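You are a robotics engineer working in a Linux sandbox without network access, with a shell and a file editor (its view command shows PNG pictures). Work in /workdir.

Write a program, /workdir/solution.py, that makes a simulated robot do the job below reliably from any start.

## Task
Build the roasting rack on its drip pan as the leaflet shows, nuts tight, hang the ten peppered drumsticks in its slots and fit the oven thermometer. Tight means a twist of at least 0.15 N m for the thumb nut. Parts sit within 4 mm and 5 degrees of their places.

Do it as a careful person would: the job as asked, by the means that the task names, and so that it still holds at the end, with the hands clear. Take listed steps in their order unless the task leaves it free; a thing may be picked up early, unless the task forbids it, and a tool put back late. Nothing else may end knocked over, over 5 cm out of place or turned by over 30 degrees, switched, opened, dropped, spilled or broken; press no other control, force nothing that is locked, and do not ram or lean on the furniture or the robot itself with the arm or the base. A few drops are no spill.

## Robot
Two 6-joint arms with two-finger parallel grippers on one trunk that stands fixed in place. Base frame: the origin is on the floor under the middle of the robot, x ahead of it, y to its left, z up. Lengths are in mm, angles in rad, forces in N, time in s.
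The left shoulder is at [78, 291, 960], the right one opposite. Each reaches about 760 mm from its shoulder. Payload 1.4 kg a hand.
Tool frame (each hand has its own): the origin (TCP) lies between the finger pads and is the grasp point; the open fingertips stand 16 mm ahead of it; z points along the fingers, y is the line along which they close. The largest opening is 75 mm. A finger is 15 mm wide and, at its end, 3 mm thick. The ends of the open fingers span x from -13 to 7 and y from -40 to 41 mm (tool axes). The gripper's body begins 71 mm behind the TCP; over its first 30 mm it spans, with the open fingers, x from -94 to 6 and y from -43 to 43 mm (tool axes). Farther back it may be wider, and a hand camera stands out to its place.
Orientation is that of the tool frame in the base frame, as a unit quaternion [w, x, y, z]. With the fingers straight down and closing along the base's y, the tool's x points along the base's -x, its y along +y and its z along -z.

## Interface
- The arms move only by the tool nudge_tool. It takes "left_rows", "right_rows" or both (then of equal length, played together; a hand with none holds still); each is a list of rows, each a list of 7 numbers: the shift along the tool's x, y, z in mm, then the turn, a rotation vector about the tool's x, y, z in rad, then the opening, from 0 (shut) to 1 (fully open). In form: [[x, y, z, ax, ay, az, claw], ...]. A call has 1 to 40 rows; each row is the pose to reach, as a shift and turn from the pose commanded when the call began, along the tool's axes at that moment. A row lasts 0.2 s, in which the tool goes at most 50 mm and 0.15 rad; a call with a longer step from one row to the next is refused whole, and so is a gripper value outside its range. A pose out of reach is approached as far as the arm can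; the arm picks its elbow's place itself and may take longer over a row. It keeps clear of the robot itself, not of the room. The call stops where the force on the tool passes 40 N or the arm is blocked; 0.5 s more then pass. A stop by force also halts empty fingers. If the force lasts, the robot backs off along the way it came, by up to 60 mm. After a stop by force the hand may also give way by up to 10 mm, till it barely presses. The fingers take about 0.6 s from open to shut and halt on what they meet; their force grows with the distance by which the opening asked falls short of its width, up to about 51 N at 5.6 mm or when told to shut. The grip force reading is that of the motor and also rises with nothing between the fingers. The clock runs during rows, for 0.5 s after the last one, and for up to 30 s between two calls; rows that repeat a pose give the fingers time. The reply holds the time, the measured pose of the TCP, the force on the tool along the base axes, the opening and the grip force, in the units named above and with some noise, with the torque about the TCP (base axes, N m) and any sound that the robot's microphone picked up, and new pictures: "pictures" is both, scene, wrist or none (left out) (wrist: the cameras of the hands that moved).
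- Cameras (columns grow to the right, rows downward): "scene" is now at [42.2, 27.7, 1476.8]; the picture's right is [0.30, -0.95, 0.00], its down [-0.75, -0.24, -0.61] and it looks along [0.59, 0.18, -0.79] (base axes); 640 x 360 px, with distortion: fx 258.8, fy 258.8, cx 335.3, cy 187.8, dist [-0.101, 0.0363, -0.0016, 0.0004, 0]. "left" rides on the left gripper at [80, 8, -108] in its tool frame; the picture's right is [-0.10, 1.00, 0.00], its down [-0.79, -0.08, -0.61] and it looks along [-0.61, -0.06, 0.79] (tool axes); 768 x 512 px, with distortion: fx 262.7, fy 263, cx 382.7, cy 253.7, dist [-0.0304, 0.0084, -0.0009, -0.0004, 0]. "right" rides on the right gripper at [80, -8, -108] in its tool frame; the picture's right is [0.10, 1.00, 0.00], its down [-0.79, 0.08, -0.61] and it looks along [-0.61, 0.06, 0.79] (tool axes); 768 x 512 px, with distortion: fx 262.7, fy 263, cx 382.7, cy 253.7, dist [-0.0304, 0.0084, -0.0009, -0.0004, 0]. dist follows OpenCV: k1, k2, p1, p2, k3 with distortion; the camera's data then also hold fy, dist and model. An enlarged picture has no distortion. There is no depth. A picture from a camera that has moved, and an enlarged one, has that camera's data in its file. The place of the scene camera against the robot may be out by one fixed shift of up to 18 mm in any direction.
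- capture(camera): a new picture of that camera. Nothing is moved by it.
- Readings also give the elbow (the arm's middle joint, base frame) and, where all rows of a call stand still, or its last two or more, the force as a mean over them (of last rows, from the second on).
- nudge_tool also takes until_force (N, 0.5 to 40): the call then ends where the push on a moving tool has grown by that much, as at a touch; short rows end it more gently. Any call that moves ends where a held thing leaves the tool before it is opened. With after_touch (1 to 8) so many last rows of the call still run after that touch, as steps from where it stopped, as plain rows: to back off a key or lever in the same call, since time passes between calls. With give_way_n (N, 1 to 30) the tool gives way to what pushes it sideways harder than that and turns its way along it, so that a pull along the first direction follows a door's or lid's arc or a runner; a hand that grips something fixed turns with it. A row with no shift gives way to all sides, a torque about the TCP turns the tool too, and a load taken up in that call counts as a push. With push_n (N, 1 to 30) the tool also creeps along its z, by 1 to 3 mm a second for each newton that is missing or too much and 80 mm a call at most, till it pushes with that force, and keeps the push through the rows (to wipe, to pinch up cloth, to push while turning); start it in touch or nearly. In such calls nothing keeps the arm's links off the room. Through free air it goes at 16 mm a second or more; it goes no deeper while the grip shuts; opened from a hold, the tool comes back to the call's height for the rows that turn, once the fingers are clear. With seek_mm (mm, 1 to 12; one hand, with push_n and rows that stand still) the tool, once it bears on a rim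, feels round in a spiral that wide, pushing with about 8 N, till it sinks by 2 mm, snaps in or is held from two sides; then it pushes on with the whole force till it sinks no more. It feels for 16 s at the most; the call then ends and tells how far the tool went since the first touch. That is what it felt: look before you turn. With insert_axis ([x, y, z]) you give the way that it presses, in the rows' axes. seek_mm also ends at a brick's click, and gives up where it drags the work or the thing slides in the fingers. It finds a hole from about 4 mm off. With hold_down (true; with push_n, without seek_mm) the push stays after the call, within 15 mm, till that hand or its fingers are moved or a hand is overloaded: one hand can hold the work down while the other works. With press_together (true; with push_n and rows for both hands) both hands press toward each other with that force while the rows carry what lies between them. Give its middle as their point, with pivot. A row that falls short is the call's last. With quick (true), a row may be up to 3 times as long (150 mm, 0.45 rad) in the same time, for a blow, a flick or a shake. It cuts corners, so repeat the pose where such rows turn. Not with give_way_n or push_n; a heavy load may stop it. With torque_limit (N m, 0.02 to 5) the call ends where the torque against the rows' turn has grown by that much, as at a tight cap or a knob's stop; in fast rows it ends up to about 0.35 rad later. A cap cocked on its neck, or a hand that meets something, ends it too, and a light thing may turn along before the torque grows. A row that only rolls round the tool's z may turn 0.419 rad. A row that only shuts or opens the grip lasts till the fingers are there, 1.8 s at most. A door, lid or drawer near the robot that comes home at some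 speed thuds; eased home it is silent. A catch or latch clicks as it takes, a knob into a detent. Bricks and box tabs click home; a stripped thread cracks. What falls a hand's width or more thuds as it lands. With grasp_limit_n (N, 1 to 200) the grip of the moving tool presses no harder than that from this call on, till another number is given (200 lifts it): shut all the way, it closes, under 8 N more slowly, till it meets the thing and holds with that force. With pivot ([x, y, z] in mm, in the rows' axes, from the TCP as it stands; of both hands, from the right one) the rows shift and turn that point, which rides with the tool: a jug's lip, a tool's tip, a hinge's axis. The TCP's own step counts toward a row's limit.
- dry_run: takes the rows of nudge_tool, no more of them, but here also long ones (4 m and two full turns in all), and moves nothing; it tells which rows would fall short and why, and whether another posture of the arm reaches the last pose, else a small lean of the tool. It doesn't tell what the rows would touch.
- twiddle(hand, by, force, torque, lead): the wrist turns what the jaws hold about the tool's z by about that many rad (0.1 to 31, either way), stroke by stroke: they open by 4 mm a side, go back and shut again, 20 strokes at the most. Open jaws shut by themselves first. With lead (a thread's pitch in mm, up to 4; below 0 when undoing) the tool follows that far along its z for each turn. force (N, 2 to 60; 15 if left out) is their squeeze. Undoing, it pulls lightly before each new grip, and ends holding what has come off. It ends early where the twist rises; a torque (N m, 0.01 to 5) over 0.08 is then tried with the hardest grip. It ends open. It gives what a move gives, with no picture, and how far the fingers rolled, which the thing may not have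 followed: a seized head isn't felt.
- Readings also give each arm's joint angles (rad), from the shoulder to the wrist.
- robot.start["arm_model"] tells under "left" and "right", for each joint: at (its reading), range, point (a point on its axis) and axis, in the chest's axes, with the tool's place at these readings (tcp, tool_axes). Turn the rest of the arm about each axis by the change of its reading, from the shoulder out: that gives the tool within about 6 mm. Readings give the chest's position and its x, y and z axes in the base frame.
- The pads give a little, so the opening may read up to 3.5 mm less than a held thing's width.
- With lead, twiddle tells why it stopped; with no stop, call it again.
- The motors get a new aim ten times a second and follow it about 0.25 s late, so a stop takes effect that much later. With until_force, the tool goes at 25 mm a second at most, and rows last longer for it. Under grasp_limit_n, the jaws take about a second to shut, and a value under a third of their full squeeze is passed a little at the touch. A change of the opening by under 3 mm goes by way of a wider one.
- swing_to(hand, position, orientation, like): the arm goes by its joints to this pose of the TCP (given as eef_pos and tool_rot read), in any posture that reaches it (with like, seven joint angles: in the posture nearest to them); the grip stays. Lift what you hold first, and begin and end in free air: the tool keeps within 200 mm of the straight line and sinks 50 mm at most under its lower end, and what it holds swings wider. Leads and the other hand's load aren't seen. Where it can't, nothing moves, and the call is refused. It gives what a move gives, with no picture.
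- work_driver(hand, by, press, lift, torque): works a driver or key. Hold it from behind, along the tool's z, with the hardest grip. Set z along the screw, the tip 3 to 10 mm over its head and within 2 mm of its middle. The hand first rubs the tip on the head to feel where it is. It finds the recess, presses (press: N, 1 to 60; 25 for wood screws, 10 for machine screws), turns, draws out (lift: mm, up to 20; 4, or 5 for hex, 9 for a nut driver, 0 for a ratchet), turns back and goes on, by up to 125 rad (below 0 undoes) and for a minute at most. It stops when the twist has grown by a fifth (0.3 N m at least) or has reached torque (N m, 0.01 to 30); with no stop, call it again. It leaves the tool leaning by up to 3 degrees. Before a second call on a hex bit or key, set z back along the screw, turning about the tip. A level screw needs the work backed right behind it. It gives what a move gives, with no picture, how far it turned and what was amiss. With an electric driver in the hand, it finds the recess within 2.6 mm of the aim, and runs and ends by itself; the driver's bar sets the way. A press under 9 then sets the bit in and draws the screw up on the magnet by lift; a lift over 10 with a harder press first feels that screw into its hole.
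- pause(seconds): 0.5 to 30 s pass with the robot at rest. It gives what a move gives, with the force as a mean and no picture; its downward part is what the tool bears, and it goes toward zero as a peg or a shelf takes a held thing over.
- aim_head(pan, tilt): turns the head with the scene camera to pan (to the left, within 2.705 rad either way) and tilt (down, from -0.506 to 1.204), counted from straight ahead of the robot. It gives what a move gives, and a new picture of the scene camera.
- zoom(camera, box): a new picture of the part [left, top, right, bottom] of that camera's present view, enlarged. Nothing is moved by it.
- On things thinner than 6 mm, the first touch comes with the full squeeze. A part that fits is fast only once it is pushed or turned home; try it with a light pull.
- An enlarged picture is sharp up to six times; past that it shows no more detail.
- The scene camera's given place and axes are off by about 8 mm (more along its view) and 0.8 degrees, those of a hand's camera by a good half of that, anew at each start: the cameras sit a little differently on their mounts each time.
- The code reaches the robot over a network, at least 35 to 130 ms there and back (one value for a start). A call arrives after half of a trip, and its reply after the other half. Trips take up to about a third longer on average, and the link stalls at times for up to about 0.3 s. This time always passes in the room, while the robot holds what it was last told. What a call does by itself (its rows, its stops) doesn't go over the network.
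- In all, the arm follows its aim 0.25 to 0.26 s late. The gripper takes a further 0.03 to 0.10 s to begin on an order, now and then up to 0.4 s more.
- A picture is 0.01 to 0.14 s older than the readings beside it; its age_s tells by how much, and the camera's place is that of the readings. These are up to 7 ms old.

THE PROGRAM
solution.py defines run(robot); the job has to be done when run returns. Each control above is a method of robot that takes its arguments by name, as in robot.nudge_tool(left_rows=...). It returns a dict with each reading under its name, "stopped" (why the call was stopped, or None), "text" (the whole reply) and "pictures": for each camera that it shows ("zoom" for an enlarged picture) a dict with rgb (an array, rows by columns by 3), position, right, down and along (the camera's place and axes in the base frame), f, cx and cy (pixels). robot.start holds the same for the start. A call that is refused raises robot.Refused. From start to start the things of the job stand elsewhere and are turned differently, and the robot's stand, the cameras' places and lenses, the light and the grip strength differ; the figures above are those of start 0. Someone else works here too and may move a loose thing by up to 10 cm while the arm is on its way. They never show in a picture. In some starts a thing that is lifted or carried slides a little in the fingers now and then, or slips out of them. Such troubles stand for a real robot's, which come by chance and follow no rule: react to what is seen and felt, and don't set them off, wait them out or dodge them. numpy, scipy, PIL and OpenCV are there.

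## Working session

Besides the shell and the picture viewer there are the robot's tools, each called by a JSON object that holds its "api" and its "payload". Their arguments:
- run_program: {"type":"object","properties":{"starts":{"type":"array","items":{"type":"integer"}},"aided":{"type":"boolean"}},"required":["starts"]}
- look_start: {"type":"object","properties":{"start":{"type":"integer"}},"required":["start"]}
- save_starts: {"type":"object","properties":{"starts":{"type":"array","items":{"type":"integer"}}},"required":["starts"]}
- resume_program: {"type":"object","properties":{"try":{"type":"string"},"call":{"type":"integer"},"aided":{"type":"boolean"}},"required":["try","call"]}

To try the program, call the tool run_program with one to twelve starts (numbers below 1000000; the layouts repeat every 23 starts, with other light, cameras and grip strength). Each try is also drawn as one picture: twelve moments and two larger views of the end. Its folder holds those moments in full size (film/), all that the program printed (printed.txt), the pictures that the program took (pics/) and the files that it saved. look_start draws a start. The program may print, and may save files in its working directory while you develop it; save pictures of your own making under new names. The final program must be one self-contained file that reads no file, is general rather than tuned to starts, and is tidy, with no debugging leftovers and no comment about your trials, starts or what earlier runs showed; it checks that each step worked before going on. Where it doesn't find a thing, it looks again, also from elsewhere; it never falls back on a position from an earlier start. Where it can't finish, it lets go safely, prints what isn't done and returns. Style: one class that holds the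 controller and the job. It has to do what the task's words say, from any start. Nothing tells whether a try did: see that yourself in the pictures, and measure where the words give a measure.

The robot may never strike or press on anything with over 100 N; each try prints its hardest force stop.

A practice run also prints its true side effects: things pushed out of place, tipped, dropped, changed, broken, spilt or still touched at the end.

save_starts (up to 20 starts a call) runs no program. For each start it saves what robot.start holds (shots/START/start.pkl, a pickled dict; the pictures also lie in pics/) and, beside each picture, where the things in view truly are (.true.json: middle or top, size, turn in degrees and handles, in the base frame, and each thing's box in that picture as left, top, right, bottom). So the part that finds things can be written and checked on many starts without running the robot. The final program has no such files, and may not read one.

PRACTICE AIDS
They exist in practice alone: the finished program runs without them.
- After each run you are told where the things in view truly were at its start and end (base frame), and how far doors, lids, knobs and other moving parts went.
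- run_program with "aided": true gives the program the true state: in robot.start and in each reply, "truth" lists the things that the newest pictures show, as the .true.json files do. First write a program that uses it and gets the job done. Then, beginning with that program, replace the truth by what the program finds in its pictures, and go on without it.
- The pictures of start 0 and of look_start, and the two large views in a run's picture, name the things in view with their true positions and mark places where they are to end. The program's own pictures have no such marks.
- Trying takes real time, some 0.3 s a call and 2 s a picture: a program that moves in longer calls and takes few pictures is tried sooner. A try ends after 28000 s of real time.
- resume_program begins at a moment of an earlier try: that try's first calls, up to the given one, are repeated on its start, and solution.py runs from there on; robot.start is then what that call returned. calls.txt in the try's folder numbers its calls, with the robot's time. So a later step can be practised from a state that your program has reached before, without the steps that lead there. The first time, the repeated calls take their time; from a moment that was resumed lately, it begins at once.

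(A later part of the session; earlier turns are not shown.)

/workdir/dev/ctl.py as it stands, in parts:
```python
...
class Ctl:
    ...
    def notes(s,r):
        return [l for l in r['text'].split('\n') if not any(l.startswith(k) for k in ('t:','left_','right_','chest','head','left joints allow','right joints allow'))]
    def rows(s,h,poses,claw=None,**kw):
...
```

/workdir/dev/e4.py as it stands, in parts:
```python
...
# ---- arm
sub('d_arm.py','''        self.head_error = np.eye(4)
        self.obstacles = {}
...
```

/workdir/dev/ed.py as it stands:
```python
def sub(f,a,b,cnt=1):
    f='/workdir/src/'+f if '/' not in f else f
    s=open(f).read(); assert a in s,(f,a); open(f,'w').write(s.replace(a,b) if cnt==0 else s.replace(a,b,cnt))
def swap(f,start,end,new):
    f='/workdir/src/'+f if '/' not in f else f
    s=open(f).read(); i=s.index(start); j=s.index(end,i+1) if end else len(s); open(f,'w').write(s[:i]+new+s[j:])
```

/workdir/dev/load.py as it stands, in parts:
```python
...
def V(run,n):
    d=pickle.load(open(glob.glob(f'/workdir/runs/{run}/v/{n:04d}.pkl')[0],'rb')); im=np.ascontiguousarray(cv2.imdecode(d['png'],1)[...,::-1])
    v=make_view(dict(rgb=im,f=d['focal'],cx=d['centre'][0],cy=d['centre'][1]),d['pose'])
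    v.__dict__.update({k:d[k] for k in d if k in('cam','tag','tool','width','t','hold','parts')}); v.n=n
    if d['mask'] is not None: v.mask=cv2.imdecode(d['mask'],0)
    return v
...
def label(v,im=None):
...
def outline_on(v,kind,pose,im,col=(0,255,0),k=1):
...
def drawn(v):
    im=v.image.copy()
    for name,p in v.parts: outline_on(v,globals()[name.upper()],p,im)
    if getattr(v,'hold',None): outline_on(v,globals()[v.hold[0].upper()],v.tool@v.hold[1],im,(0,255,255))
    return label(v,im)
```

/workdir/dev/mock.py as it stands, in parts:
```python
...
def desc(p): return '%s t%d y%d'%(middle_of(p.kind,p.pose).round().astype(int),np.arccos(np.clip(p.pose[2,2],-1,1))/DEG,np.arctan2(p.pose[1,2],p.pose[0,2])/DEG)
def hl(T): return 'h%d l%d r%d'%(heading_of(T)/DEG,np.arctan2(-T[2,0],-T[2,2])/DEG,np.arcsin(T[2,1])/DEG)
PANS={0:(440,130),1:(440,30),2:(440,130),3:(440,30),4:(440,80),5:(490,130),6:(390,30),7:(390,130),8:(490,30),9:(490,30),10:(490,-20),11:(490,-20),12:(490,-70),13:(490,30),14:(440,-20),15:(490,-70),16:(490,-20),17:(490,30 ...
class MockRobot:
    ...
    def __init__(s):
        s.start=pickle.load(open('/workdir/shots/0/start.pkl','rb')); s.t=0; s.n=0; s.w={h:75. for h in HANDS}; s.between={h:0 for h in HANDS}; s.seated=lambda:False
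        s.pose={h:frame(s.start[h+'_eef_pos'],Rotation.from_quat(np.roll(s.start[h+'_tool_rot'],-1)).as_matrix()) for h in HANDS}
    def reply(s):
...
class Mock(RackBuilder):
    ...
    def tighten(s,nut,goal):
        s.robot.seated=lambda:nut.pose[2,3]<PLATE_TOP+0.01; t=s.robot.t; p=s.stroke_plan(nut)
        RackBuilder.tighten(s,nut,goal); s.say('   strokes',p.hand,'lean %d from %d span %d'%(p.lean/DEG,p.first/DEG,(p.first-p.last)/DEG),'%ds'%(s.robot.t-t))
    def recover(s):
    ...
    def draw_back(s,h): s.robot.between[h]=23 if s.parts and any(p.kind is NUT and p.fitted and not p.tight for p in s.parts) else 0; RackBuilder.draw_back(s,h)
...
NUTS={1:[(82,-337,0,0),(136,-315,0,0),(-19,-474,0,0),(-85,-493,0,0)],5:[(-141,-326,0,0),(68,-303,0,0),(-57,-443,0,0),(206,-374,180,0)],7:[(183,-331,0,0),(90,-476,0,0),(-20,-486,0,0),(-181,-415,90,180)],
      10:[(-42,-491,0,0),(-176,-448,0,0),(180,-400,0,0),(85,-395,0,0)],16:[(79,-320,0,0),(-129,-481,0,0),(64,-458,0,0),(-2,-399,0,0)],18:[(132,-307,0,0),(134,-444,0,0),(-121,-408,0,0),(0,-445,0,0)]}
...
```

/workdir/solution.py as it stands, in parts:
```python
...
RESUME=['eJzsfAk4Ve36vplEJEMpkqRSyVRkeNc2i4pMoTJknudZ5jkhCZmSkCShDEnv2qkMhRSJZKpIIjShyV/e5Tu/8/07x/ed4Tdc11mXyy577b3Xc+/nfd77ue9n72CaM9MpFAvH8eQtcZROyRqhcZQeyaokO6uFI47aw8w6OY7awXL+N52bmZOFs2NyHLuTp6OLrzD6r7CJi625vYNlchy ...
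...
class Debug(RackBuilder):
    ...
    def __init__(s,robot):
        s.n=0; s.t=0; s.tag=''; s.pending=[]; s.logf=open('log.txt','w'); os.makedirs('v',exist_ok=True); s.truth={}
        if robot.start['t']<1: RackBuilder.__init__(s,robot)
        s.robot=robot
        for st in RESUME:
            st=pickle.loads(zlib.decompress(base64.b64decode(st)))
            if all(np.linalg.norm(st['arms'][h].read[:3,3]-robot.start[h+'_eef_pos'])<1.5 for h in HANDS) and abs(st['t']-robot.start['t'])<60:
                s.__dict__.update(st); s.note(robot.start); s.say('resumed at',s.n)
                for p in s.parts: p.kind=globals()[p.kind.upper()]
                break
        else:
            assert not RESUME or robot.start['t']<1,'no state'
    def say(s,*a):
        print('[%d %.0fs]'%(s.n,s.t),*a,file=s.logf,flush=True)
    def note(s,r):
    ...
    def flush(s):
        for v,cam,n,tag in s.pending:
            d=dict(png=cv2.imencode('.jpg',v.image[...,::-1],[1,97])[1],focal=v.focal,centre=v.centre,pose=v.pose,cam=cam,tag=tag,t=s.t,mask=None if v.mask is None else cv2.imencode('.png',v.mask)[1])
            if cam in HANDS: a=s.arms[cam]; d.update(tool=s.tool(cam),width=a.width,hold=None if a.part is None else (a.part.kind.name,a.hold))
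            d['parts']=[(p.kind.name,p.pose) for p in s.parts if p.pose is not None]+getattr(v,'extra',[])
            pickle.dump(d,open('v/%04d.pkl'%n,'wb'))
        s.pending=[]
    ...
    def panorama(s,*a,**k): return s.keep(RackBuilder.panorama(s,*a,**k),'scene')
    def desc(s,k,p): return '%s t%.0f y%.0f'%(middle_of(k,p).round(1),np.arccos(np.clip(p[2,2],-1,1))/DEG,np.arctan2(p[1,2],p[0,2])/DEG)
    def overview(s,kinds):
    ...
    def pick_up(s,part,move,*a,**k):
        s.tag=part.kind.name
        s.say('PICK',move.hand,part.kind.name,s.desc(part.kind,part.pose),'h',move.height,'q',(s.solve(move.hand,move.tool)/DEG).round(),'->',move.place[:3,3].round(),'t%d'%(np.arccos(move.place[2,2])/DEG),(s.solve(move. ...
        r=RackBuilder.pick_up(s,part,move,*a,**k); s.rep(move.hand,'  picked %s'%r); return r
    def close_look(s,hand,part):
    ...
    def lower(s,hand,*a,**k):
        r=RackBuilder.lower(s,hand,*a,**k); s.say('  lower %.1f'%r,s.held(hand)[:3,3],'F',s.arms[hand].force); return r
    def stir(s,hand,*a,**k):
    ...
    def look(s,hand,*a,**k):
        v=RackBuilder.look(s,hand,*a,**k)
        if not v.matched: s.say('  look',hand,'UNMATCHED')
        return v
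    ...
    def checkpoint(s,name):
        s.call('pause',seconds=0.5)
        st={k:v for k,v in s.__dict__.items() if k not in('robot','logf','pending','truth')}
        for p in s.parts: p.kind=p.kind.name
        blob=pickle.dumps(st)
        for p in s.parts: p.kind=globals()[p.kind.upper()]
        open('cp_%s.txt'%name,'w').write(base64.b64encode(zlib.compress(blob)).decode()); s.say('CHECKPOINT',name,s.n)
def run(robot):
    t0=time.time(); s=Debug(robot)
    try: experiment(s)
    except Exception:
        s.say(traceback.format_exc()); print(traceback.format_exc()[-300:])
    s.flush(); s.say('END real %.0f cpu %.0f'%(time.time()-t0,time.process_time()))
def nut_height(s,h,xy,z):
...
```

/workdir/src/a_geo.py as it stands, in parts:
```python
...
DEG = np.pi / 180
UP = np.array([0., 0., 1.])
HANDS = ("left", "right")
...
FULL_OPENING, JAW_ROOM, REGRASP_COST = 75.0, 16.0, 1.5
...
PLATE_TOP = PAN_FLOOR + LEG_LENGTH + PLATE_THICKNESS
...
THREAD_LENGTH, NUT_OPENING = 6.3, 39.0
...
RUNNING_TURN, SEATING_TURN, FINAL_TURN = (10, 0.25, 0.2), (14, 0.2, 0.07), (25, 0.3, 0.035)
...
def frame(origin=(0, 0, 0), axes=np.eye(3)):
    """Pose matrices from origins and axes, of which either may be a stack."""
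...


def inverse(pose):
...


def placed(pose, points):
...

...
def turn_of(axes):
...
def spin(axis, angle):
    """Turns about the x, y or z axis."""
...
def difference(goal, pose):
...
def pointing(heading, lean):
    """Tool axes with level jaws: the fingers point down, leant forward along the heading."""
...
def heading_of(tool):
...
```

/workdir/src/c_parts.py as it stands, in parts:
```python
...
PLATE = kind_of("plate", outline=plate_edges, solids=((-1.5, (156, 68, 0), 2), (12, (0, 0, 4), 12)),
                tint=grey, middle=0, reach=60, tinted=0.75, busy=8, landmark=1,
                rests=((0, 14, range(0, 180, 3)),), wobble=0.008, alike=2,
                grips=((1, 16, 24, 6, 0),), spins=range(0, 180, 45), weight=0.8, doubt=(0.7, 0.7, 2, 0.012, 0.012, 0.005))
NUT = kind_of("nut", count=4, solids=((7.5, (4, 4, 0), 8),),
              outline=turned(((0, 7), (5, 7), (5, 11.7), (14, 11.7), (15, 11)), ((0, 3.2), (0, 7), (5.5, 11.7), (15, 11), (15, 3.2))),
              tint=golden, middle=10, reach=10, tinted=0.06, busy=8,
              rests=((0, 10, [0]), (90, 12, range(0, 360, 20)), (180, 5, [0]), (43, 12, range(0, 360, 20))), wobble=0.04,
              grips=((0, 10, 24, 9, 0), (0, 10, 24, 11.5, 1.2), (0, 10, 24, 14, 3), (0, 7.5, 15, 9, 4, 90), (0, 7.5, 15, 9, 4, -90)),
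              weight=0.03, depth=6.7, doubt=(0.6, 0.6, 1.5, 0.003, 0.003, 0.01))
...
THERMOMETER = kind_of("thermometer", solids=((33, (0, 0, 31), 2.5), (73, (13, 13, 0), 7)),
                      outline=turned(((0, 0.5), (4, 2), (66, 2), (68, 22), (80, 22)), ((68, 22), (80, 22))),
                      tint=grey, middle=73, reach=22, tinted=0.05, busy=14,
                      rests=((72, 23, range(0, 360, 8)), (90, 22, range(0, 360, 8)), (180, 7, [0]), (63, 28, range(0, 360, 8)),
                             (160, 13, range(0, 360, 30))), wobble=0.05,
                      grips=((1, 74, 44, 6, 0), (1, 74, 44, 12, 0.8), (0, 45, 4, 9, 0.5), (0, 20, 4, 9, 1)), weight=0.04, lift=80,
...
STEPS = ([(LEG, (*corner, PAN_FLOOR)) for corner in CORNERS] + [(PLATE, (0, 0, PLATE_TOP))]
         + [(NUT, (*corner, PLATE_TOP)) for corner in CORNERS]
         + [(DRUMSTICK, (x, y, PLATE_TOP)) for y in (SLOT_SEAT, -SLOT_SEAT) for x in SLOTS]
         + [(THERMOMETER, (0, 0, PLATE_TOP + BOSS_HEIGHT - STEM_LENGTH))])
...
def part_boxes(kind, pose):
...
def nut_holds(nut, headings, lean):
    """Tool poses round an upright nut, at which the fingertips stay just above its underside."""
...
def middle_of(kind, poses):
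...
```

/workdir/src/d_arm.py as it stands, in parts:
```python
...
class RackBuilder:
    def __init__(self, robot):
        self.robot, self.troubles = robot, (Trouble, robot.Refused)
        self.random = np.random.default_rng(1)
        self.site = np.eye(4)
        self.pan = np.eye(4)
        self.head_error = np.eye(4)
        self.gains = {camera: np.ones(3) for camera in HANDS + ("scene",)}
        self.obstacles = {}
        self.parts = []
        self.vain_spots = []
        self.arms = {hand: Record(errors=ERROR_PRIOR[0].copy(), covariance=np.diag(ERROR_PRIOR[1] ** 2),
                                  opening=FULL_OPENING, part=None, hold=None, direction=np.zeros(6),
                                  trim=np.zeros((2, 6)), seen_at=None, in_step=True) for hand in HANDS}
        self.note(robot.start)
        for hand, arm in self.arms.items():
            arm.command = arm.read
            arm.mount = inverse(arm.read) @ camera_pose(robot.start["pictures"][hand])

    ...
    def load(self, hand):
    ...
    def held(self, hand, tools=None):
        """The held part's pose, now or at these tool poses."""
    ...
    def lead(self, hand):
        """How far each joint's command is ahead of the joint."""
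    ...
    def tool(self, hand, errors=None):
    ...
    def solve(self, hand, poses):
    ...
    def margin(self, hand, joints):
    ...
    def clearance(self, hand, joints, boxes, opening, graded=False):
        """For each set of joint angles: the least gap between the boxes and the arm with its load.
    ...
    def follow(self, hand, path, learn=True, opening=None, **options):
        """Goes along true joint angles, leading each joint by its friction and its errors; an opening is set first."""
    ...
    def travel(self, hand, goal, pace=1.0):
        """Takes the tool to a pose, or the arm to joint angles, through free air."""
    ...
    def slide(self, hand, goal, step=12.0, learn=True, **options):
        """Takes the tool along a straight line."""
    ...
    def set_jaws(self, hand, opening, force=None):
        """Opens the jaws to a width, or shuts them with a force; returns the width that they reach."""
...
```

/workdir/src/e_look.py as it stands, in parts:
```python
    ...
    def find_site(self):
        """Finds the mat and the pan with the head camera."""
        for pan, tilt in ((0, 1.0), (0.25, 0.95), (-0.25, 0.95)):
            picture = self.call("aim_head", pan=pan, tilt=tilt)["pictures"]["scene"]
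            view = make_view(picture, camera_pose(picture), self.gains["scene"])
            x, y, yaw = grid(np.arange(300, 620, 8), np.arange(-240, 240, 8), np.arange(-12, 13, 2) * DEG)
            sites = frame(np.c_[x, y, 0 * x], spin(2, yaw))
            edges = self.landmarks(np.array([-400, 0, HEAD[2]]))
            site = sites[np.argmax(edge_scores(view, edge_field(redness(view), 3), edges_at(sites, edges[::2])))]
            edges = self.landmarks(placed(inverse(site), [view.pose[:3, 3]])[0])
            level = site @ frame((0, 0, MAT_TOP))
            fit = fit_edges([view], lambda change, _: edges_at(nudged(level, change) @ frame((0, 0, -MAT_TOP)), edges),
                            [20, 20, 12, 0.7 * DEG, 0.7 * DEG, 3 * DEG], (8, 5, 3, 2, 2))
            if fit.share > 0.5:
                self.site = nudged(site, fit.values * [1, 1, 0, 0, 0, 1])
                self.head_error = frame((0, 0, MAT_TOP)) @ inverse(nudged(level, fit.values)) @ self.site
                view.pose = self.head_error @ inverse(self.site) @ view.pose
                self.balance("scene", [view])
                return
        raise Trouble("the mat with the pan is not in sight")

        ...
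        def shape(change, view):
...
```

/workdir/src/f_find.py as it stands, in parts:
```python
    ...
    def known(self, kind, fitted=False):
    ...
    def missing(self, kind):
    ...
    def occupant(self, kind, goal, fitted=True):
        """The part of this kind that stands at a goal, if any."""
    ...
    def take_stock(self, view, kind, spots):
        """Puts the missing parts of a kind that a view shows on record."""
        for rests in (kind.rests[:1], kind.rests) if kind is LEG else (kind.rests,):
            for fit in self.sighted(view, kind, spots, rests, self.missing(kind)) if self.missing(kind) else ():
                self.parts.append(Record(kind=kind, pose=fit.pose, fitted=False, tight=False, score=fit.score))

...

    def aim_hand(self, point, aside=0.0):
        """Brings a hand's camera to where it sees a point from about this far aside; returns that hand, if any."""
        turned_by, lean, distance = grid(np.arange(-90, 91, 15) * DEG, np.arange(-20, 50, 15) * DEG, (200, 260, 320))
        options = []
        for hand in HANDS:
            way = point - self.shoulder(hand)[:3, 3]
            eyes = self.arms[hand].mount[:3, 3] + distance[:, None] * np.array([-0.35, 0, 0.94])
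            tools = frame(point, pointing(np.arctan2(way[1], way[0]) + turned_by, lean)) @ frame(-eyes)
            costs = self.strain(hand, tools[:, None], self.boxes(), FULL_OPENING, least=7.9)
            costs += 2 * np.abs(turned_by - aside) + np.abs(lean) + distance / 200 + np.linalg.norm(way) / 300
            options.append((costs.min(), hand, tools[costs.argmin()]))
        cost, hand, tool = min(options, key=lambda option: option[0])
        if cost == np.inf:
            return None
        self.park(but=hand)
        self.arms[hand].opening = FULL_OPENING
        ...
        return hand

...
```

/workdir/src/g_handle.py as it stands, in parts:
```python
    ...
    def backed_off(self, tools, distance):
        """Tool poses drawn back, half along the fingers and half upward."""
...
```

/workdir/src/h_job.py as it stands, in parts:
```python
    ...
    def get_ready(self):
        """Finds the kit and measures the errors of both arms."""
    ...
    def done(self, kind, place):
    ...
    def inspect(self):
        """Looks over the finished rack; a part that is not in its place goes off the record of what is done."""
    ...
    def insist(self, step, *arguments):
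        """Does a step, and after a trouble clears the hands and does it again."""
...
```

```bash
cd /workdir/dev; cat > dbg.py <<'E'

import pickle, base64, zlib, time, traceback, os
np.set_printoptions(precision=1,suppress=True,linewidth=170)
LAY={0: [440, 495, 635, -286], 1: [440, 395, 609, -346], 2: [440, 495, 635, -196], 3: [440, 395, 619, -311], 4: [440, 445, 530, -255], 5: [490, 495, 289, -444], 6: [390, 395, 541, -346], 7: [390, 495, 269, -222], 8: [490, 395, 669, -457], 9: [490, 395, 657, -372], 10: [490, 345, 781, -470], 11: [490, 345, 324, -424], 12: [490, 295, 326, -383], 13: [490, 395, 496, -505], 14: [440, 345, 269, -382], 15: [490, 295, 571, -380], 16: [490, 345, 766, -437], 17: [490, 395, 683, -329], 18: [390, 445, 606, -130], 19: [490, 345, 670, -356]}
class TimeUp(BaseException): pass
class Debug(RackBuilder):
    cap=1e9; keeping=True
    def layout(s):
        k=np.array([v for nm in('plate','therm') for v in ([t['centre'] for t in s.truth if nm in t['name']]+[[np.nan]*3])[0][:2]])
        n=min(LAY,key=lambda n:np.nansum(np.abs(k-LAY[n]))); return n if np.nansum(np.abs(k-LAY[n]))<6 else -1
    def __init__(s,robot):
        s.n=0; s.t=0; s.tag=''; s.pending=[]; s.logf=open('log.txt','w'); os.makedirs('v',exist_ok=True); s.truth={}; s.true_pan=None
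        if robot.start['t']<1:
            RackBuilder.__init__(s,robot)
            for t in s.truth:
                if 'plate' in t['name']: s.true_pan=np.array([t['centre'][0],t['centre'][1]-365,0])
        s.robot=robot; s.troubles=(Trouble,robot.Refused)
        for st in RESUME:
            st=pickle.loads(zlib.decompress(base64.b64decode(st)))
            if all(np.linalg.norm(st['arms'][h].read[:3,3]-robot.start[h+'_eef_pos'])<1.5 for h in HANDS) and abs(st['t']-robot.start['t'])<60:
                s.__dict__.update(st); s.note(robot.start); s.say('resumed at',s.n)
                for p in s.parts: p.kind=globals()[p.kind.upper()]
                break
        else:
            assert not RESUME or robot.start['t']<1,'no state'
    def say(s,*a):
        print('[%d %.0fs]'%(s.n,s.t),*a,file=s.logf,flush=True)
    def note(s,r):
        s.t=r.get('t',s.t)
        if r.get('truth'): s.truth=r['truth']
        return RackBuilder.note(s,r)
    def call(s,control,**k):
        s.flush()
        if s.t>s.cap: raise TimeUp
        try: r=RackBuilder.call(s,control,**k)
        except s.robot.Refused as e: s.say('  REFUSED',control,str(e)[:200]); raise
        s.n+=1
        extra=[l[:230] for l in r['text'].split('\n') if l and not l.startswith(('t:','left_','right_','chest','head','left joints allow','right joints allow','picture','Picture'))]
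        if control not in('capture','zoom','aim_head') and (r.get('stopped') or extra): s.say('  !',control,extra or r.get('stopped'))
        return r
    def keep(s,v,cam):
        if s.keeping: s.pending.append((v,cam,s.n,s.tag))
        return v
    def flush(s):
        for v,cam,n,tag in s.pending:
            d=dict(png=cv2.imencode('.jpg',v.image[...,::-1],[1,95])[1],focal=v.focal,centre=v.centre,pose=v.pose,cam=cam,tag=tag,t=s.t,gains=s.gains[cam],mask=None if v.mask is None else cv2.imencode('.png',v.mask)[1])
            if cam in HANDS: a=s.arms[cam]; d.update(tool=s.tool(cam),width=a.width,hold=None if a.part is None else (a.part.kind.name,inverse(s.tool(cam))@s.held(cam)))
            d['parts']=[(p.kind.name,p.pose) for p in s.parts if p.pose is not None]; d['extra']=getattr(v,'extra',[])
            pickle.dump(d,open('v/%04d.pkl'%n,'wb'))
        s.pending=[]
    def mark(s,kind,pose):
        if s.pending: s.pending[-1][0].extra=getattr(s.pending[-1][0],'extra',[])+[(kind.name,pose)]
    def picture(s,c): return s.keep(RackBuilder.picture(s,c),c)
    def enlarged(s,c,*a,**k): return s.keep(RackBuilder.enlarged(s,c,*a,**k),c)
    def panorama(s,*a,**k): return s.keep(RackBuilder.panorama(s,*a,**k),'scene')
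    def desc(s,k,p): return '%s t%.0f y%.0f'%(middle_of(k,p).round(1),np.arccos(np.clip(p[2,2],-1,1))/DEG,np.arctan2(p[1,2],p[0,2])/DEG)
    def hl(s,T): return 'h%d l%d r%d'%(heading_of(T)/DEG,np.arctan2(-T[2,0],-T[2,2])/DEG,np.arcsin(T[2,1])/DEG)
    def overview(s,kinds):
        RackBuilder.overview(s,kinds)
        for k in kinds: s.say('stock',k.name,' '.join(s.desc(k,p.pose) for p in s.known(k)))
    def take_stock(s,view,kind,spots):
        m=s.missing(kind); RackBuilder.take_stock(s,view,kind,spots)
        if m!=s.missing(kind) and view.image.shape[1]==768: s.say('  hand found',kind.name,s.desc(kind,s.parts[-1].pose))
    def balance(s,c,v): RackBuilder.balance(s,c,v); s.say('gains',c,(s.gains[c]*100).round())
    def move_pan(s,m): RackBuilder.move_pan(s,m); s.say('PAN',s.pan[:2,3],'%.2f'%(turn_of(s.pan[:3,:3])[2]/DEG))
    def aim_hand(s,p,*a):
        h=RackBuilder.aim_hand(s,p,*a); s.say('  aim_hand',np.round(p),h); return h
    def fit(s,kind,place):
        s.tag=kind.name; s.say('STEP',kind.name,place); RackBuilder.fit(s,kind,place)
    def pick_up(s,move):
        part=move.part
        s.say('PICK',move.hand,part.kind.name,s.desc(part.kind,part.pose),'at',move.height,'d%.0f'%np.linalg.norm(placed(part.pose,[move.height*UP])[0]-move.tool[:3,3]),s.hl(move.tool),'->',move.place[:3,3].round(),'t%d'%(np.arccos(np.clip(move.place[2,2],-1,1))/DEG),s.hl(move.end),'%.1f'%move.cost)
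        r=RackBuilder.pick_up(s,move); s.rep(move.hand,'  picked %s'%r); return r
    def close_look(s,hand,part):
        r=RackBuilder.close_look(s,hand,part); s.say('  close',r,s.desc(part.kind,part.pose)); return r
    def check_hold(s,hand,*a,**k):
        h=inverse(s.tool(hand))@s.held(hand); f=RackBuilder.check_hold(s,hand,*a,**k); d=difference(f.pose,h); kind=s.arms[hand].part.kind
        s.mark(kind,s.tool(hand)@f.pose); s.say('  hold',f.hits,'%.2f'%f.share,d[:3],d[3:]/DEG,'w',s.arms[hand].width,'tilt %.1f'%(np.arccos(np.clip((s.tool(hand)@f.pose)[2,2],-1,1))/DEG)); return f
    def lower(s,hand,*a,**k):
        r=RackBuilder.lower(s,hand,*a,**k); s.say('  lower %.1f'%r,s.held(hand)[:3,3],'F',s.arms[hand].force); return r
    def stir(s,hand,*a,**k):
        RackBuilder.stir(s,hand,*a,**k); s.say('  stir',s.held(hand)[:3,3] if s.arms[hand].part else '','F',s.arms[hand].force)
    def true(s,name,near=None):
        out=[((np.array(t['centre'])-s.true_pan).tolist(),t['yaw'],t['tilt']) for t in s.truth if name in t['name']] if s.true_pan is not None else []
        return out if near is None else sorted(out,key=lambda o:np.linalg.norm(o[0]-near))[:1]
    def sight_plate(s,view,pose,doubt):
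        f=RackBuilder.sight_plate(s,view,pose,doubt); d=difference(f.pose,pose); s.mark(PLATE,f.pose)
        s.say('  plate',f.hits,'%.2f'%f.share,f.pose[:3,3],(turn_of(f.pose[:3,:3])/DEG*10).round()/10,'moved',d[:3],d[3:]/DEG); return f
    def sight_fitted(s,part,camera,view):
        f=RackBuilder.sight_fitted(s,part,camera,view); s.mark(part.kind,f.pose); d=difference(f.pose,part.pose)
        s.say('  fitted',part.kind.name,camera,f.hits,'%.2f'%f.share,f.pose[:3,3],'off',d[:3],d[3:]/DEG,'TRUE',s.true(part.kind.name,part.pose[:3,3])); return f
    def learn_errors(s,hand,slopes,fit):
        T=s.tool(hand); RackBuilder.learn_errors(s,hand,slopes,fit); d=difference(s.tool(hand),T)
        s.say('  look',hand,fit.hits,'%.2f'%fit.share,d[:3],d[3:]/DEG)
    def look(s,hand,*a,**k):
        v=RackBuilder.look(s,hand,*a,**k)
        if not v.matched: s.say('  look',hand,'UNMATCHED')
        return v
    def settle(s,hand,*a,**k):
        n=s.n; m=RackBuilder.settle(s,hand,*a,**k)
        if s.n-n>1 or m>1.7: s.say('  settle',hand,s.n-n,'%.2f'%m)
        return m
    def recover(s):
        tb=traceback.format_exc().split('\n'); s.say('RECOVER',tb[-2],[l.split(', in ')[-1] for l in tb if ', in ' in l]); RackBuilder.recover(s)
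    def stroke_plan(s,nut):
        p=RackBuilder.stroke_plan(s,nut); s.say('  strokes',p.hand,'lean %d from %d span %d'%(p.lean/DEG,p.first/DEG,(p.first-p.last)/DEG)); return p
    def turn_nut(s,plan,nut,*a):
        s.say('  turn','h %.2f'%(nut.pose[2,3]-PLATE_TOP),np.round(a,3).tolist()); r=RackBuilder.turn_nut(s,plan,nut,*a); s.say('  turned',r); return r
    def go_round(s,plan,nut,heading,step,**k):
        r,aside=RackBuilder.go_round(s,plan,nut,heading,step,**k); a=s.arms[plan.hand]
        if a.opening==0: s.say('    round %.0f/%.0f aside %.1f'%(heading_of(s.tool(plan.hand))/DEG,heading/DEG,aside),'T',(a.torque*100).round(),'F',a.force.round(),'w',a.width,'STOP' if r['stopped'] else '')
        return r,aside
    def rep(s,hand,tag,goal=None):
        a=s.arms[hand]; T=s.tool(hand); d=None if goal is None else difference(T,goal)
        s.say(tag,hand,T[:3,3],*(() if goal is None else ('off',d[:3],d[3:]/DEG)),'F',a.force,'w',a.width)
    def checkpoint(s,name):
        s.call('pause',seconds=0.5)
        st={k:v for k,v in s.__dict__.items() if k not in('robot','logf','pending','truth','troubles','cap')}
        for p in s.parts: p.kind=p.kind.name
        blob=pickle.dumps(st)
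        for p in s.parts: p.kind=globals()[p.kind.upper()]
        open('cp_%s.txt'%name,'w').write(base64.b64encode(zlib.compress(blob)).decode()); s.say('CHECKPOINT',name,s.n)
    def steps(s,steps):
        for kind,place in steps:
            if not s.done(kind,place): s.insist(s.fit,kind,place)
def run(robot):
    t0=time.time(); s=Debug(robot)
    try: experiment(s)
    except TimeUp: s.say('TIME UP')
    except Exception:
        s.say(traceback.format_exc()); print(traceback.format_exc()[-300:])
    s.flush(); s.say('END real %.0f cpu %.0f'%(time.time()-t0,time.process_time()))
E
cat > x6.py <<'E'
def probe(s,nut,force,sign,count):
    plan=RackBuilder.stroke_plan(s,nut); h=plan.hand; hd=(plan.first+plan.last)/2+0.15*sign; s.say('PROBE',force,sign)
    s.arms[h].opening=NUT_OPENING; s.travel(h,s.backed_off(nut_holds(nut.pose,hd,plan.lean),25)); s.look(h)
    s.slide(h,nut_holds(nut.pose,hd+0.1*sign,plan.lean),step=6); s.go_round(plan,nut,hd,0.05); s.settle(h,nut_holds(nut.pose,hd,plan.lean),1.2)
    s.say('   before',(s.arms[h].torque*100).round()); s.set_jaws(h,0,force)
    for k in range(1,count+1):
        s.follow(h,s.solve(h,nut_holds(nut.pose,np.array([hd-sign*0.03*k]),plan.lean)),learn=False); a=s.arms[h]; T=s.tool(h)
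        aside=(T-nut_holds(nut.pose,heading_of(T),plan.lean))[:2]@[-2,0,9,1]
        s.say('    p %.1f/%.1f'%(heading_of(T)/DEG,(hd-sign*0.03*k)/DEG),aside,'T',(a.torque*100).round(),'F',a.force.round(),'lead',(s.lead(h)*1000).round())
        if np.linalg.norm(aside)>4: break
    s.set_jaws(h,NUT_OPENING); s.draw_back(h)
def experiment(s):
    global RUNNING_TURN,SEATING_TURN,FINAL_TURN
    n=s.layout(); s.say('layout',n); s.cap=1000
    s.insist(s.get_ready); s.steps(STEPS[:5]); s.checkpoint('plate')
    if n in (1,5,6,7,12,16):
        if n in (5,7): RUNNING_TURN,SEATING_TURN,FINAL_TURN=(10,0.15,0.2),(14,0.12,0.07),(25,0.2,0.035)
        if n in (6,): RUNNING_TURN,SEATING_TURN,FINAL_TURN=(15,0.2,0.2),(20,0.2,0.07),(40,0.3,0.035)
        order=(5,8,6,7) if n in (1,5,12) else (8,5,7,6)
        for k in order:
            s.steps([STEPS[k]]); nut=s.occupant(NUT,s.pan@frame(STEPS[k][1])); s.checkpoint('nut%d'%k)
            if k==order[0]:
                probe(s,nut,30,1,9); probe(s,nut,30,-1,12)
    else:
        s.steps(STEPS[9:]); s.checkpoint('hung'); s.inspect(); s.say(s.true('drum'),s.true('therm'))
E
python - <<'E'
from ed import *
sub('f_find.py',', tight=False, score=fit.score',', tight=False')
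sub('d_arm.py','opening=FULL_OPENING, part=None, hold=None, direction=np.zeros(6),\n                                  trim=np.zeros((2, 6)), seen_at=None, in_step=True)','opening=FULL_OPENING, direction=np.zeros(6), trim=np.zeros((2, 6)), seen_at=None,\n                                  in_step=True, part=None, hold=None, grip_width=None, source=None, lifted=None)')
sub('/workdir/dev/load.py',"'hold','parts')})","'hold','parts','extra','gains')})")
sub('/workdir/dev/load.py',"d['pose'])\n","d['pose'],d.get('gains',1.0))\n")
sub('/workdir/dev/load.py',"    return label(v,im)","    for name,p in getattr(v,'extra',[]): outline_on(v,globals()[name.upper()],p,im,(255,0,255))\n    return label(v,im)")
E
export OMP_NUM_THREADS=1; (python mock.py 0 1 5 > /tmp/m1.txt 2>&1 &) ; python mock.py 10 12 7 > /tmp/m2.txt 2>&1; sleep 10; cat /tmp/m1.txt /tmp/m2.txt | grep -v "pick.*drumstick.*r0 ->.*h-\?90 \|pick.*nut"
```

```text
0 (440, 130)
   [483s]    strokes left lean 40 from 46 span 119 218s
   [800s]    strokes left lean 40 from 25 span 96 256s
   [1043s]    strokes left lean 0 from 65 span 186 209s
   [1325s]    strokes left lean 0 from 50 span 186 208s
   [1329s] pick left drumstick [ 73 232 768] t93 y-90 at 8.0 h-90 l26 r0 -> [108.  44. 907.] t0 h-37 l29 r0 5.6
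   [1362s] pick left drumstick [ -3 232 768] t93 y-90 at 8.0 h-90 l26 r0 -> [ 54.  44. 907.] t0 h-82 l29 r0 4.1
   [1443s] pick left drumstick [134 232 768] t93 y-90 at 8.0 h89 l-16 r-14 -> [-108.   44.  907.] t0 h-45 l9 r0 7.0
   [1482s] pick left drumstick [-141 -232  768] t93 y90 at 8.0 h-90 l-16 r0 -> [108. -44. 907.] t0 h-37 l29 r0 6.4
   [1511s] pick right drumstick [ -65 -232  768] t93 y90 at 8.0 h90 l26 r0 -> [ 54. -44. 907.] t0 h75 l40 r0 4.9
   [1546s] pick right drumstick [  -3 -232  768] t93 y90 at 8.0 h90 l26 r0 -> [  0. -44. 907.] t0 h82 l29 r0 3.9
   [1601s] pick right drumstick [ 134 -232  768] t93 y90 at 8.0 h90 l16 r-14 -> [-108.  -44.  907.] t0 h45 l20 r0 7.4
   [1629s] pick right thermometer [ 191 -407  752] t163 y117 at 45.0 h-48 l33 r4 -> [ -84. -453.  772.] t90 h-60 l-40 r0 9.4
   [1654s] pick left thermometer [-120 -390  772] t90 y119 at 74.0 h-60 l40 r0 -> [  0.   0. 866.] t0 h90 l-50 r0 4.6
The rack is built, with its nuts tight, the drumsticks hung and the thermometer fitted.
   sim 1698s calls 652 pics 249 cpu 62s {'leg': 5, 'plate': 1, 'nut': 8, 'drumstick': 10, 'thermometer': 2}
10 (490, -20)
   [577s]    strokes left lean 50 from 4 span 59 351s
   [933s]    strokes right lean 50 from 61 span 66 323s
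   [1173s]    strokes left lean 10 from 49 span 186 208s
   [1178s] RECOVER load.Trouble: no nut is within reach ['insist', 'fit', 'push_in', 'bring', 'next_move']
   [1178s] RECOVER load.Trouble: no nut is within reach ['insist', 'fit', 'push_in', 'bring', 'next_move']
   [1178s] RECOVER load.Trouble: no nut is within reach ['insist', 'fit', 'push_in', 'bring', 'next_move']
   [1178s] RECOVER load.Trouble: no nut is within reach ['insist', 'fit', 'push_in', 'bring', 'next_move']
   [1178s] RECOVER load.Trouble: no nut is within reach ['insist', 'fit', 'push_in', 'bring', 'next_move']
Stopped, since no nut is within reach. Not done: 1 nut, 10 drumstick, 1 thermometer.
   sim 1178s calls 460 pics 87 cpu 22s {'leg': 5, 'plate': 1, 'nut': 3}
12 (490, -70)
   [589s]    strokes left lean 59 from -17 span 48 405s
   [946s]    strokes right lean 50 from 62 span 69 325s
   [1207s]    strokes right lean 10 from 136 span 186 202s
   [1214s] RECOVER load.Trouble: no nut is within reach ['insist', 'fit', 'push_in', 'bring', 'next_move']
   [1214s] RECOVER load.Trouble: no nut is within reach ['insist', 'fit', 'push_in', 'bring', 'next_move']
   [1214s] RECOVER load.Trouble: no nut is within reach ['insist', 'fit', 'push_in', 'bring', 'next_move']
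   [1214s] RECOVER load.Trouble: no nut is within reach ['insist', 'fit', 'push_in', 'bring', 'next_move']
   [1214s] RECOVER load.Trouble: no nut is within reach ['insist', 'fit', 'push_in', 'bring', 'next_move']
Stopped, since no nut is within reach. Not done: 1 nut, 10 drumstick, 1 thermometer.
   sim 1214s calls 478 pics 86 cpu 28s {'leg': 4, 'plate': 1, 'nut': 4}
7 (390, 130)
   [485s]    strokes left lean 40 from 57 span 144 222s
   [742s]    strokes left lean 40 from 41 span 132 227s
   [985s]    strokes left lean 0 from 59 span 185 209s
   [989s] RECOVER load.Trouble: no nut is within reach ['insist', 'fit', 'push_in', 'bring', 'next_move']
   [989s] RECOVER load.Trouble: no nut is within reach ['insist', 'fit', 'push_in', 'bring', 'next_move']
   [989s] RECOVER load.Trouble: no nut is within reach ['insist', 'fit', 'push_in', 'bring', 'next_move']
   [989s] RECOVER load.Trouble: no nut is within reach ['insist', 'fit', 'push_in', 'bring', 'next_move']
   [989s] RECOVER load.Trouble: no nut is within reach ['insist', 'fit', 'push_in', 'bring', 'next_move']
Stopped, since no nut is within reach. Not done: 1 nut, 10 drumstick, 1 thermometer.
   sim 989s calls 370 pics 90 cpu 16s {'leg': 5, 'plate': 1, 'nut': 4}
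```

```bash
cd /workdir/dev; export OMP_NUM_THREADS=1; (python t37.py 10 > /tmp/a1.txt 2>&1; python t37.py 12 >> /tmp/a1.txt 2>&1) & python t37.py 7 | sed 's/np.float64//g' | head -12; wait; sed 's/np.float64//g' /tmp/a1.txt | grep -A7 PART;  cat /tmp/m1.txt | tail -n +18 | grep -v "pick.*drumstick.*r0 ->.*h-\?90 \|pick.*nut"
```

```text
PART [-181 -415  752] t90 y180
left 1506 reachable [273 269 269] 257
   h180 l29 r29 [-68.  72.  47.  46.  39. 115.] [0.06 0.06 0.02] [('ground', (0.2)), ('robot', (4.1)), ('thermometer16', (6.6))]
   h180 l29 r29 [-68.  72.  46.  45.  39. 114.] [0.06 0.06 0.02] [('ground', (-0.6)), ('robot', (3.6)), ('thermometer16', (6.6))]
   h-90 l29 r0 [-74.  73.  41.  37.   8.  14.] [0.27 0.22 0.37] [('ground', (-1.9)), ('thermometer16', (1.5)), ('robot', (3.5))]
   h-90 l29 r0 [-74.  73.  41.  37.   8.  14.] [0.27 0.22 0.37] [('ground', (-1.9)), ('thermometer16', (1.5)), ('robot', (3.5))]
right 1506 reachable [812 807 797] 752
   h89 l0 r0 [ 21.   5. 160.  15.   0. -69.] [0.25 0.3  0.34] [('ground', (-0.8)), ('thermometer16', (-0.1)), ('robot', (3.8))]
   h-90 l0 r0 [-11.   3. 162.  14.  -0.  79.] [0.22 0.27 0.31] [('ground', (-0.8)), ('robot', (3.8)), ('leaflet', (8.6))]
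   h-90 l0 r0 [-11.   3. 162.  14.  -0.  79.] [0.22 0.27 0.31] [('ground', (-0.8)), ('robot', (3.8)), ('leaflet', (8.6))]
   h-90 l0 r0 [-11.   3. 162.  14.  -0.  79.] [0.22 0.27 0.31] [('ground', (-0.8)), ('robot', (3.8)), ('leaflet', (8.6))]
GOAL [-143.   -45.   913.3]
PART [ 180 -400  750] t0 y0
left 1224 reachable [0 0 0] 0
right 1224 reachable [114 114 120] 114
   h-15 l40 r0 [-11.  65.  61.  14.   3.   3.] [0.62 0.6  0.74] [('post1', (-0.5)), ('ground', (-0.1)), ('holders', (5.0))]
   h-15 l40 r0 [-11.  66.  60.  14.   3.   3.] [0.6  0.58 0.73] [('post1', (-0.8)), ('ground', (0.8)), ('holders', (4.4))]
   h-15 l40 r0 [-11.  67.  60.  14.   3.   3.] [0.59 0.57 0.71] [('post1', (-1.0)), ('ground', (0.0)), ('holders', (3.8))]
   h-30 l40 r0 [-8. 67. 57. 18. 14. 17.] [0.55 0.53 0.66] [('post1', (-1.5)), ('ground', (-0.6)), ('holders', (3.3))]
GOAL [-143.   -45.   913.3]
--
PART [ 179 -311  745] t180 y23
left 1224 reachable [0 0 0] 0
right 1224 reachable [132 128 144] 128
   h-6 l30 r0 [-8. 78. 34. 39. -0. -1.] [0.13 0.07 0.29] [('ground', (0.2)), ('post1', (4.7)), ('drumstick14', (7.2))]
   h-6 l30 r0 [-8. 76. 36. 38. -0. -1.] [0.18 0.12 0.32] [('ground', (-0.1)), ('post1', (5.3)), ('drumstick14', (7.9))]
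   h-6 l30 r0 [-8. 77. 35. 38. -0. -1.] [0.16 0.1  0.3 ] [('ground', (-0.5)), ('post1', (4.9)), ('drumstick14', (7.5))]
   h-6 l50 r0 [ -8.  60.  81. -11.  -1.  -1.] [0.96 0.96 1.1 ] [('ground', (-0.5)), ('drumstick14', (-0.4)), ('post1', (0.2))]
GOAL [-143.   -45.   913.3]
   [1443s] pick left drumstick [134 232 768] t93 y-90 at 8.0 h89 l-16 r-14 -> [-108.   44.  907.] t0 h-45 l9 r0 7.0
   [1482s] pick left drumstick [-141 -232  768] t93 y90 at 8.0 h-90 l-16 r0 -> [108. -44. 907.] t0 h-37 l29 r0 6.4
   [1511s] pick right drumstick [ -65 -232  768] t93 y90 at 8.0 h90 l26 r0 -> [ 54. -44. 907.] t0 h75 l40 r0 4.9
   [1546s] pick right drumstick [  -3 -232  768] t93 y90 at 8.0 h90 l26 r0 -> [  0. -44. 907.] t0 h82 l29 r0 3.9
   [1601s] pick right drumstick [ 134 -232  768] t93 y90 at 8.0 h90 l16 r-14 -> [-108.  -44.  907.] t0 h45 l20 r0 7.4
   [1629s] pick right thermometer [ 191 -407  752] t163 y117 at 45.0 h-48 l33 r4 -> [ -84. -453.  772.] t90 h-60 l-40 r0 9.4
   [1654s] pick left thermometer [-120 -390  772] t90 y119 at 74.0 h-60 l40 r0 -> [  0.   0. 866.] t0 h90 l-50 r0 4.6
The rack is built, with its nuts tight, the drumsticks hung and the thermometer fitted.
   sim 1698s calls 652 pics 249 cpu 62s {'leg': 5, 'plate': 1, 'nut': 8, 'drumstick': 10, 'thermometer': 2}
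1 (440, 30)
   [518s]    strokes left lean 40 from 21 span 90 263s
   [832s]    strokes right lean 50 from 76 span 81 283s
   [1072s]    strokes left lean 0 from 49 span 186 209s
   [1312s]    strokes left lean 0 from 39 span 186 208s
   [1316s] pick left drumstick [-141  232  768] t93 y-90 at 8.0 h-90 l26 r0 -> [108.  44. 907.] t0 h-37 l29 r0 5.4
   [1430s] pick left drumstick [134 232 768] t93 y-90 at 8.0 h89 l-16 r-14 -> [-108.   44.  907.] t0 h-45 l9 r0 7.1
   [1467s] pick right drumstick [-141 -232  768] t93 y90 at 8.0 h90 l26 r0 -> [108. -44. 907.] t0 h37 l29 r0 5.8
   [1503s] pick right drumstick [ -65 -232  768] t93 y90 at 8.0 h90 l26 r0 -> [ 54. -44. 907.] t0 h82 l29 r0 3.8
   [1585s] pick right drumstick [ 134 -232  768] t93 y90 at 8.0 h90 l16 r-14 -> [-108.  -44.  907.] t0 h45 l20 r0 7.1
   [1613s] pick right thermometer [ 171 -409  762] t90 y-87 at 74.0 h-87 l0 r14 -> [-155. -360.  750.] t72 h59 l18 r0 9.5
   [1641s] pick right thermometer [-120 -300  773] t72 y59 at 74.0 h59 l-31 r0 -> [  0.   0. 866.] t0 h45 l40 r0 2.9
The rack is built, with its nuts tight, the drumsticks hung and the thermometer fitted.
   sim 1674s calls 649 pics 240 cpu 31s {'leg': 5, 'plate': 1, 'nut': 5, 'drumstick': 10, 'thermometer': 2}
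```

```bash
cd /workdir/runs; ls 011_start7/film 013_start1/film; python -c "
from PIL import Image
import glob
f=sorted(glob.glob('011_start7/film/*.png')); print([Image.open(x).size for x in f[-3:]]); print(Image.open('011_start7/film.png').size)"
```

```text
011_start7/film:
00_0s.png
01_14s.png
02_60s.png
03_80s.png
04_102s.png
05_120s.png
06_163s.png
07_193s.png
08_223s.png
09_249s.png
10_302s.png
11_352s.png

013_start1/film:
00_303s.png
01_312s.png
02_348s.png
03_355s.png
04_377s.png
05_420s.png
06_445s.png
07_499s.png
08_526s.png
09_556s.png
10_622s.png
11_633s.png
[(640, 400), (640, 400), (640, 400)]
(1280, 1000)
```

View /workdir/runs/011_start7/film.png

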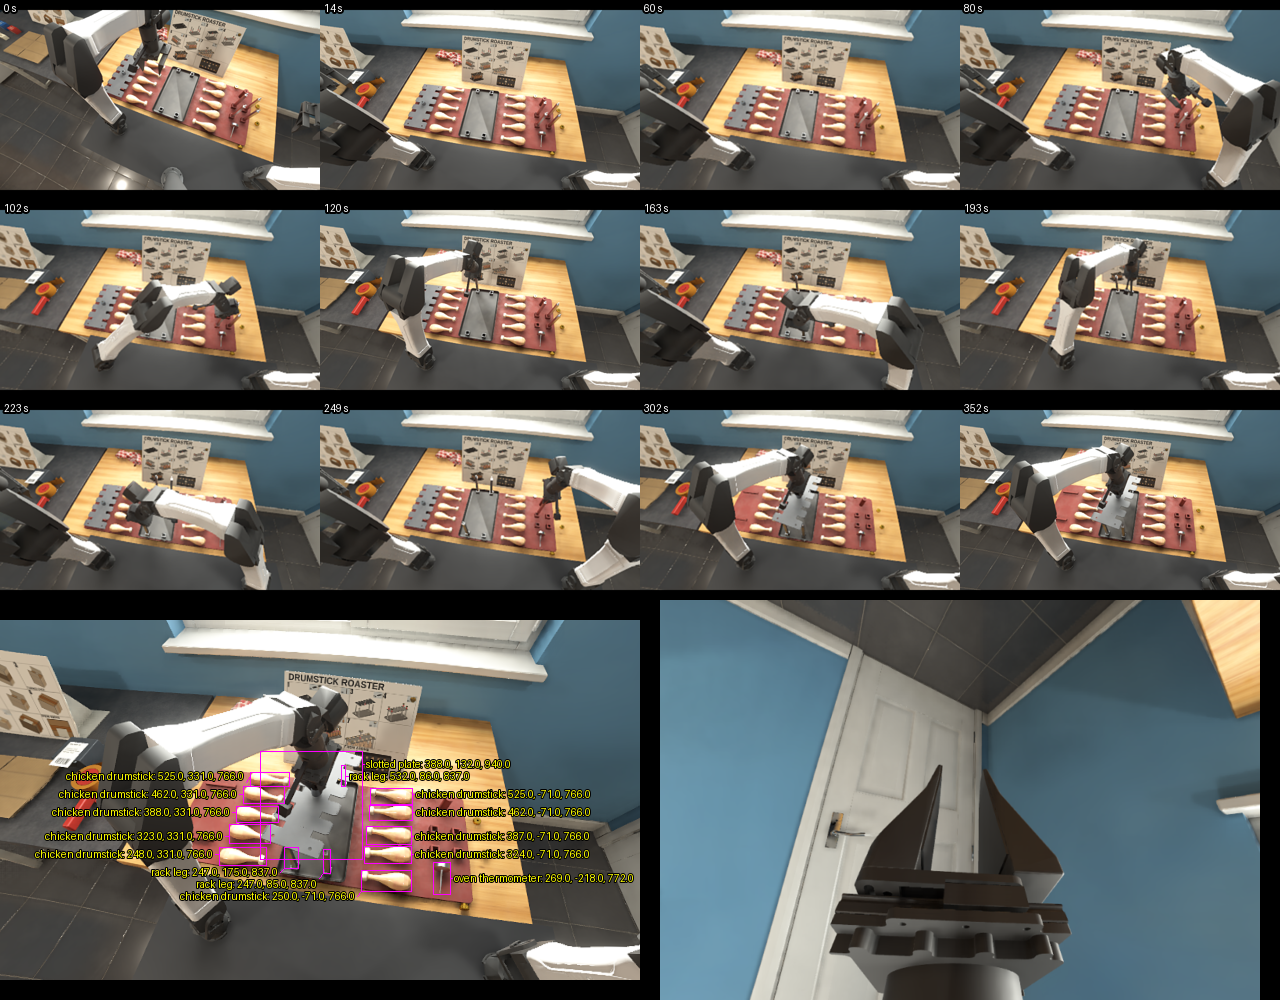

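```bash
cd /workdir/dev; export OMP_NUM_THREADS=1; cat > t36.py <<'E'
from mock import *
b=Mock(7,NUTS[7]); b.get_ready(); b.overview((NUT,))
p=b.known(NUT)[0]; h='right'; print(desc(p),desc(b.known(THERMOMETER)[0]))
groups={**b.obstacles,**{q.kind.name+str(i):part_boxes(q.kind,q.pose) for i,q in enumerate(b.parts) if q is not p}}
for d in (9,14):
  for r in (0,15,-15):
   for l in range(-40,10,10):
    T=frame(middle_of(NUT,p.pose),spin(0,r*DEG)@pointing(0,l*DEG))@frame((0,0,-d)); q=b.solve(h,T)
    c={n:round(float(b.clearance(h,q,g,40,True)),1) for n,g in groups.items() if g}
    print(d,r,l,(q/DEG).round(),'%.2f'%b.margin(h,q),sorted(c.items(),key=lambda v:v[1])[:3])
E
python t36.py
```

```text
[-181 -415  752] t90 y180 [-124 -385  772] t90 y-95
9 0 -40 [  3.  49. 115.  56.  -2.   2.] 0.56 [('thermometer16', -7.7), ('leg3', -6.5), ('leg5', -6.4)]
9 0 -30 [  3.  39. 125.  46.  -2.   3.] 0.73 [('leg3', -7.7), ('thermometer16', -7.6), ('leg5', -2.8)]
9 0 -20 [  3.  30. 134.  36.  -1.   3.] 0.71 [('leg3', -8.7), ('thermometer16', -7.4), ('robot', 1.5)]
9 0 -10 [  4.  20. 144.  26.  -1.   4.] 0.54 [('leg3', -7.2), ('thermometer16', -7.0), ('robot', -6.3)]
9 0 0 [  4.  10. 153.  16.   0.   4.] 0.38 [('robot', -13.4), ('thermometer16', -3.2), ('leg3', 1.5)]
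9 15 -40 [ -2.  50. 115.  57. -10. -12.] 0.55 [('thermometer16', -9.7), ('ground', -4.7), ('holders', -0.5)]
9 15 -30 [ -4.  40. 124.  47. -11. -11.] 0.72 [('thermometer16', -6.8), ('ground', -2.3), ('leg3', 1.6)]
9 15 -20 [ -5.  31. 134.  37. -12. -10.] 0.72 [('thermometer16', -3.7), ('ground', -0.5), ('robot', 1.5)]
9 15 -10 [ -7.  22. 143.  27. -13. -10.] 0.56 [('robot', -6.3), ('thermometer16', -1.0), ('ground', 0.7)]
9 15 0 [ -9.  13. 153.  17. -15.  -9.] 0.39 [('robot', -13.4), ('ground', 0.9), ('thermometer16', 2.5)]
9 -15 -40 [  8.  50. 114.  58.   6.  16.] 0.53 [('ground', -8.6), ('thermometer16', -7.9), ('leg3', -7.2)]
9 -15 -30 [ 10.  41. 123.  48.   8.  16.] 0.69 [('thermometer16', -7.2), ('leg3', -5.7), ('ground', -2.3)]
9 -15 -20 [ 12.  32. 132.  39.  10.  17.] 0.75 [('thermometer16', -6.1), ('leg2', -4.3), ('leg3', -3.0)]
9 -15 -10 [ 15.  23. 141.  29.  12.  17.] 0.59 [('robot', -6.3), ('leg2', -5.1), ('thermometer16', -5.1)]
9 -15 0 [ 17.  14. 150.  20.  14.  18.] 0.43 [('robot', -13.4), ('thermometer16', -3.9), ('ground', 0.9)]
14 0 -40 [  3.  48. 115.  57.  -2.   2.] 0.54 [('thermometer16', -7.8), ('leg5', -7.2), ('leg3', -6.5)]
14 0 -30 [  3.  39. 124.  47.  -2.   3.] 0.71 [('leg3', -7.7), ('thermometer16', -7.7), ('leg5', -3.4)]
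14 0 -20 [  3.  29. 134.  37.  -1.   3.] 0.72 [('leg3', -8.4), ('thermometer16', -7.5), ('leg5', 1.9)]
14 0 -10 [  4.  19. 143.  28.  -1.   4.] 0.55 [('leg3', -6.5), ('robot', -6.0), ('thermometer16', -4.9)]
14 0 0 [  4.   9. 153.  18.   0.   4.] 0.38 [('robot', -13.4), ('thermometer16', -0.7), ('leg3', 1.9)]
14 15 -40 [ -3.  49. 114.  58. -10. -12.] 0.53 [('thermometer16', -8.0), ('ground', -3.3), ('holders', -0.7)]
14 15 -30 [ -4.  40. 124.  48. -11. -11.] 0.69 [('thermometer16', -5.1), ('ground', -0.3), ('leg3', 1.5)]
14 15 -20 [ -6.  30. 133.  38. -12. -11.] 0.73 [('thermometer16', -2.7), ('ground', 0.9), ('robot', 2.1)]
14 15 -10 [ -7.  21. 143.  29. -13. -10.] 0.56 [('robot', -6.0), ('thermometer16', 1.0), ('ground', 2.1)]
14 15 0 [ -9.  12. 152.  19. -15. -10.] 0.40 [('robot', -13.4), ('ground', 3.4), ('thermometer16', 4.8)]
14 -15 -40 [  8.  50. 113.  59.   6.  16.] 0.51 [('leg3', -7.5), ('thermometer16', -7.5), ('ground', -7.2)]
14 -15 -30 [ 10.  41. 122.  50.   8.  16.] 0.67 [('thermometer16', -6.8), ('leg3', -5.3), ('leg5', -1.1)]
14 -15 -20 [ 12.  31. 132.  40.   9.  17.] 0.76 [('thermometer16', -5.9), ('leg2', -4.6), ('leg3', -2.6)]
14 -15 -10 [ 15.  22. 141.  31.  12.  18.] 0.60 [('robot', -6.0), ('leg2', -5.5), ('thermometer16', -4.5)]
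14 -15 0 [ 18.  13. 150.  21.  14.  18.] 0.44 [('robot', -13.4), ('thermometer16', -2.7), ('leg2', 1.7)]
```

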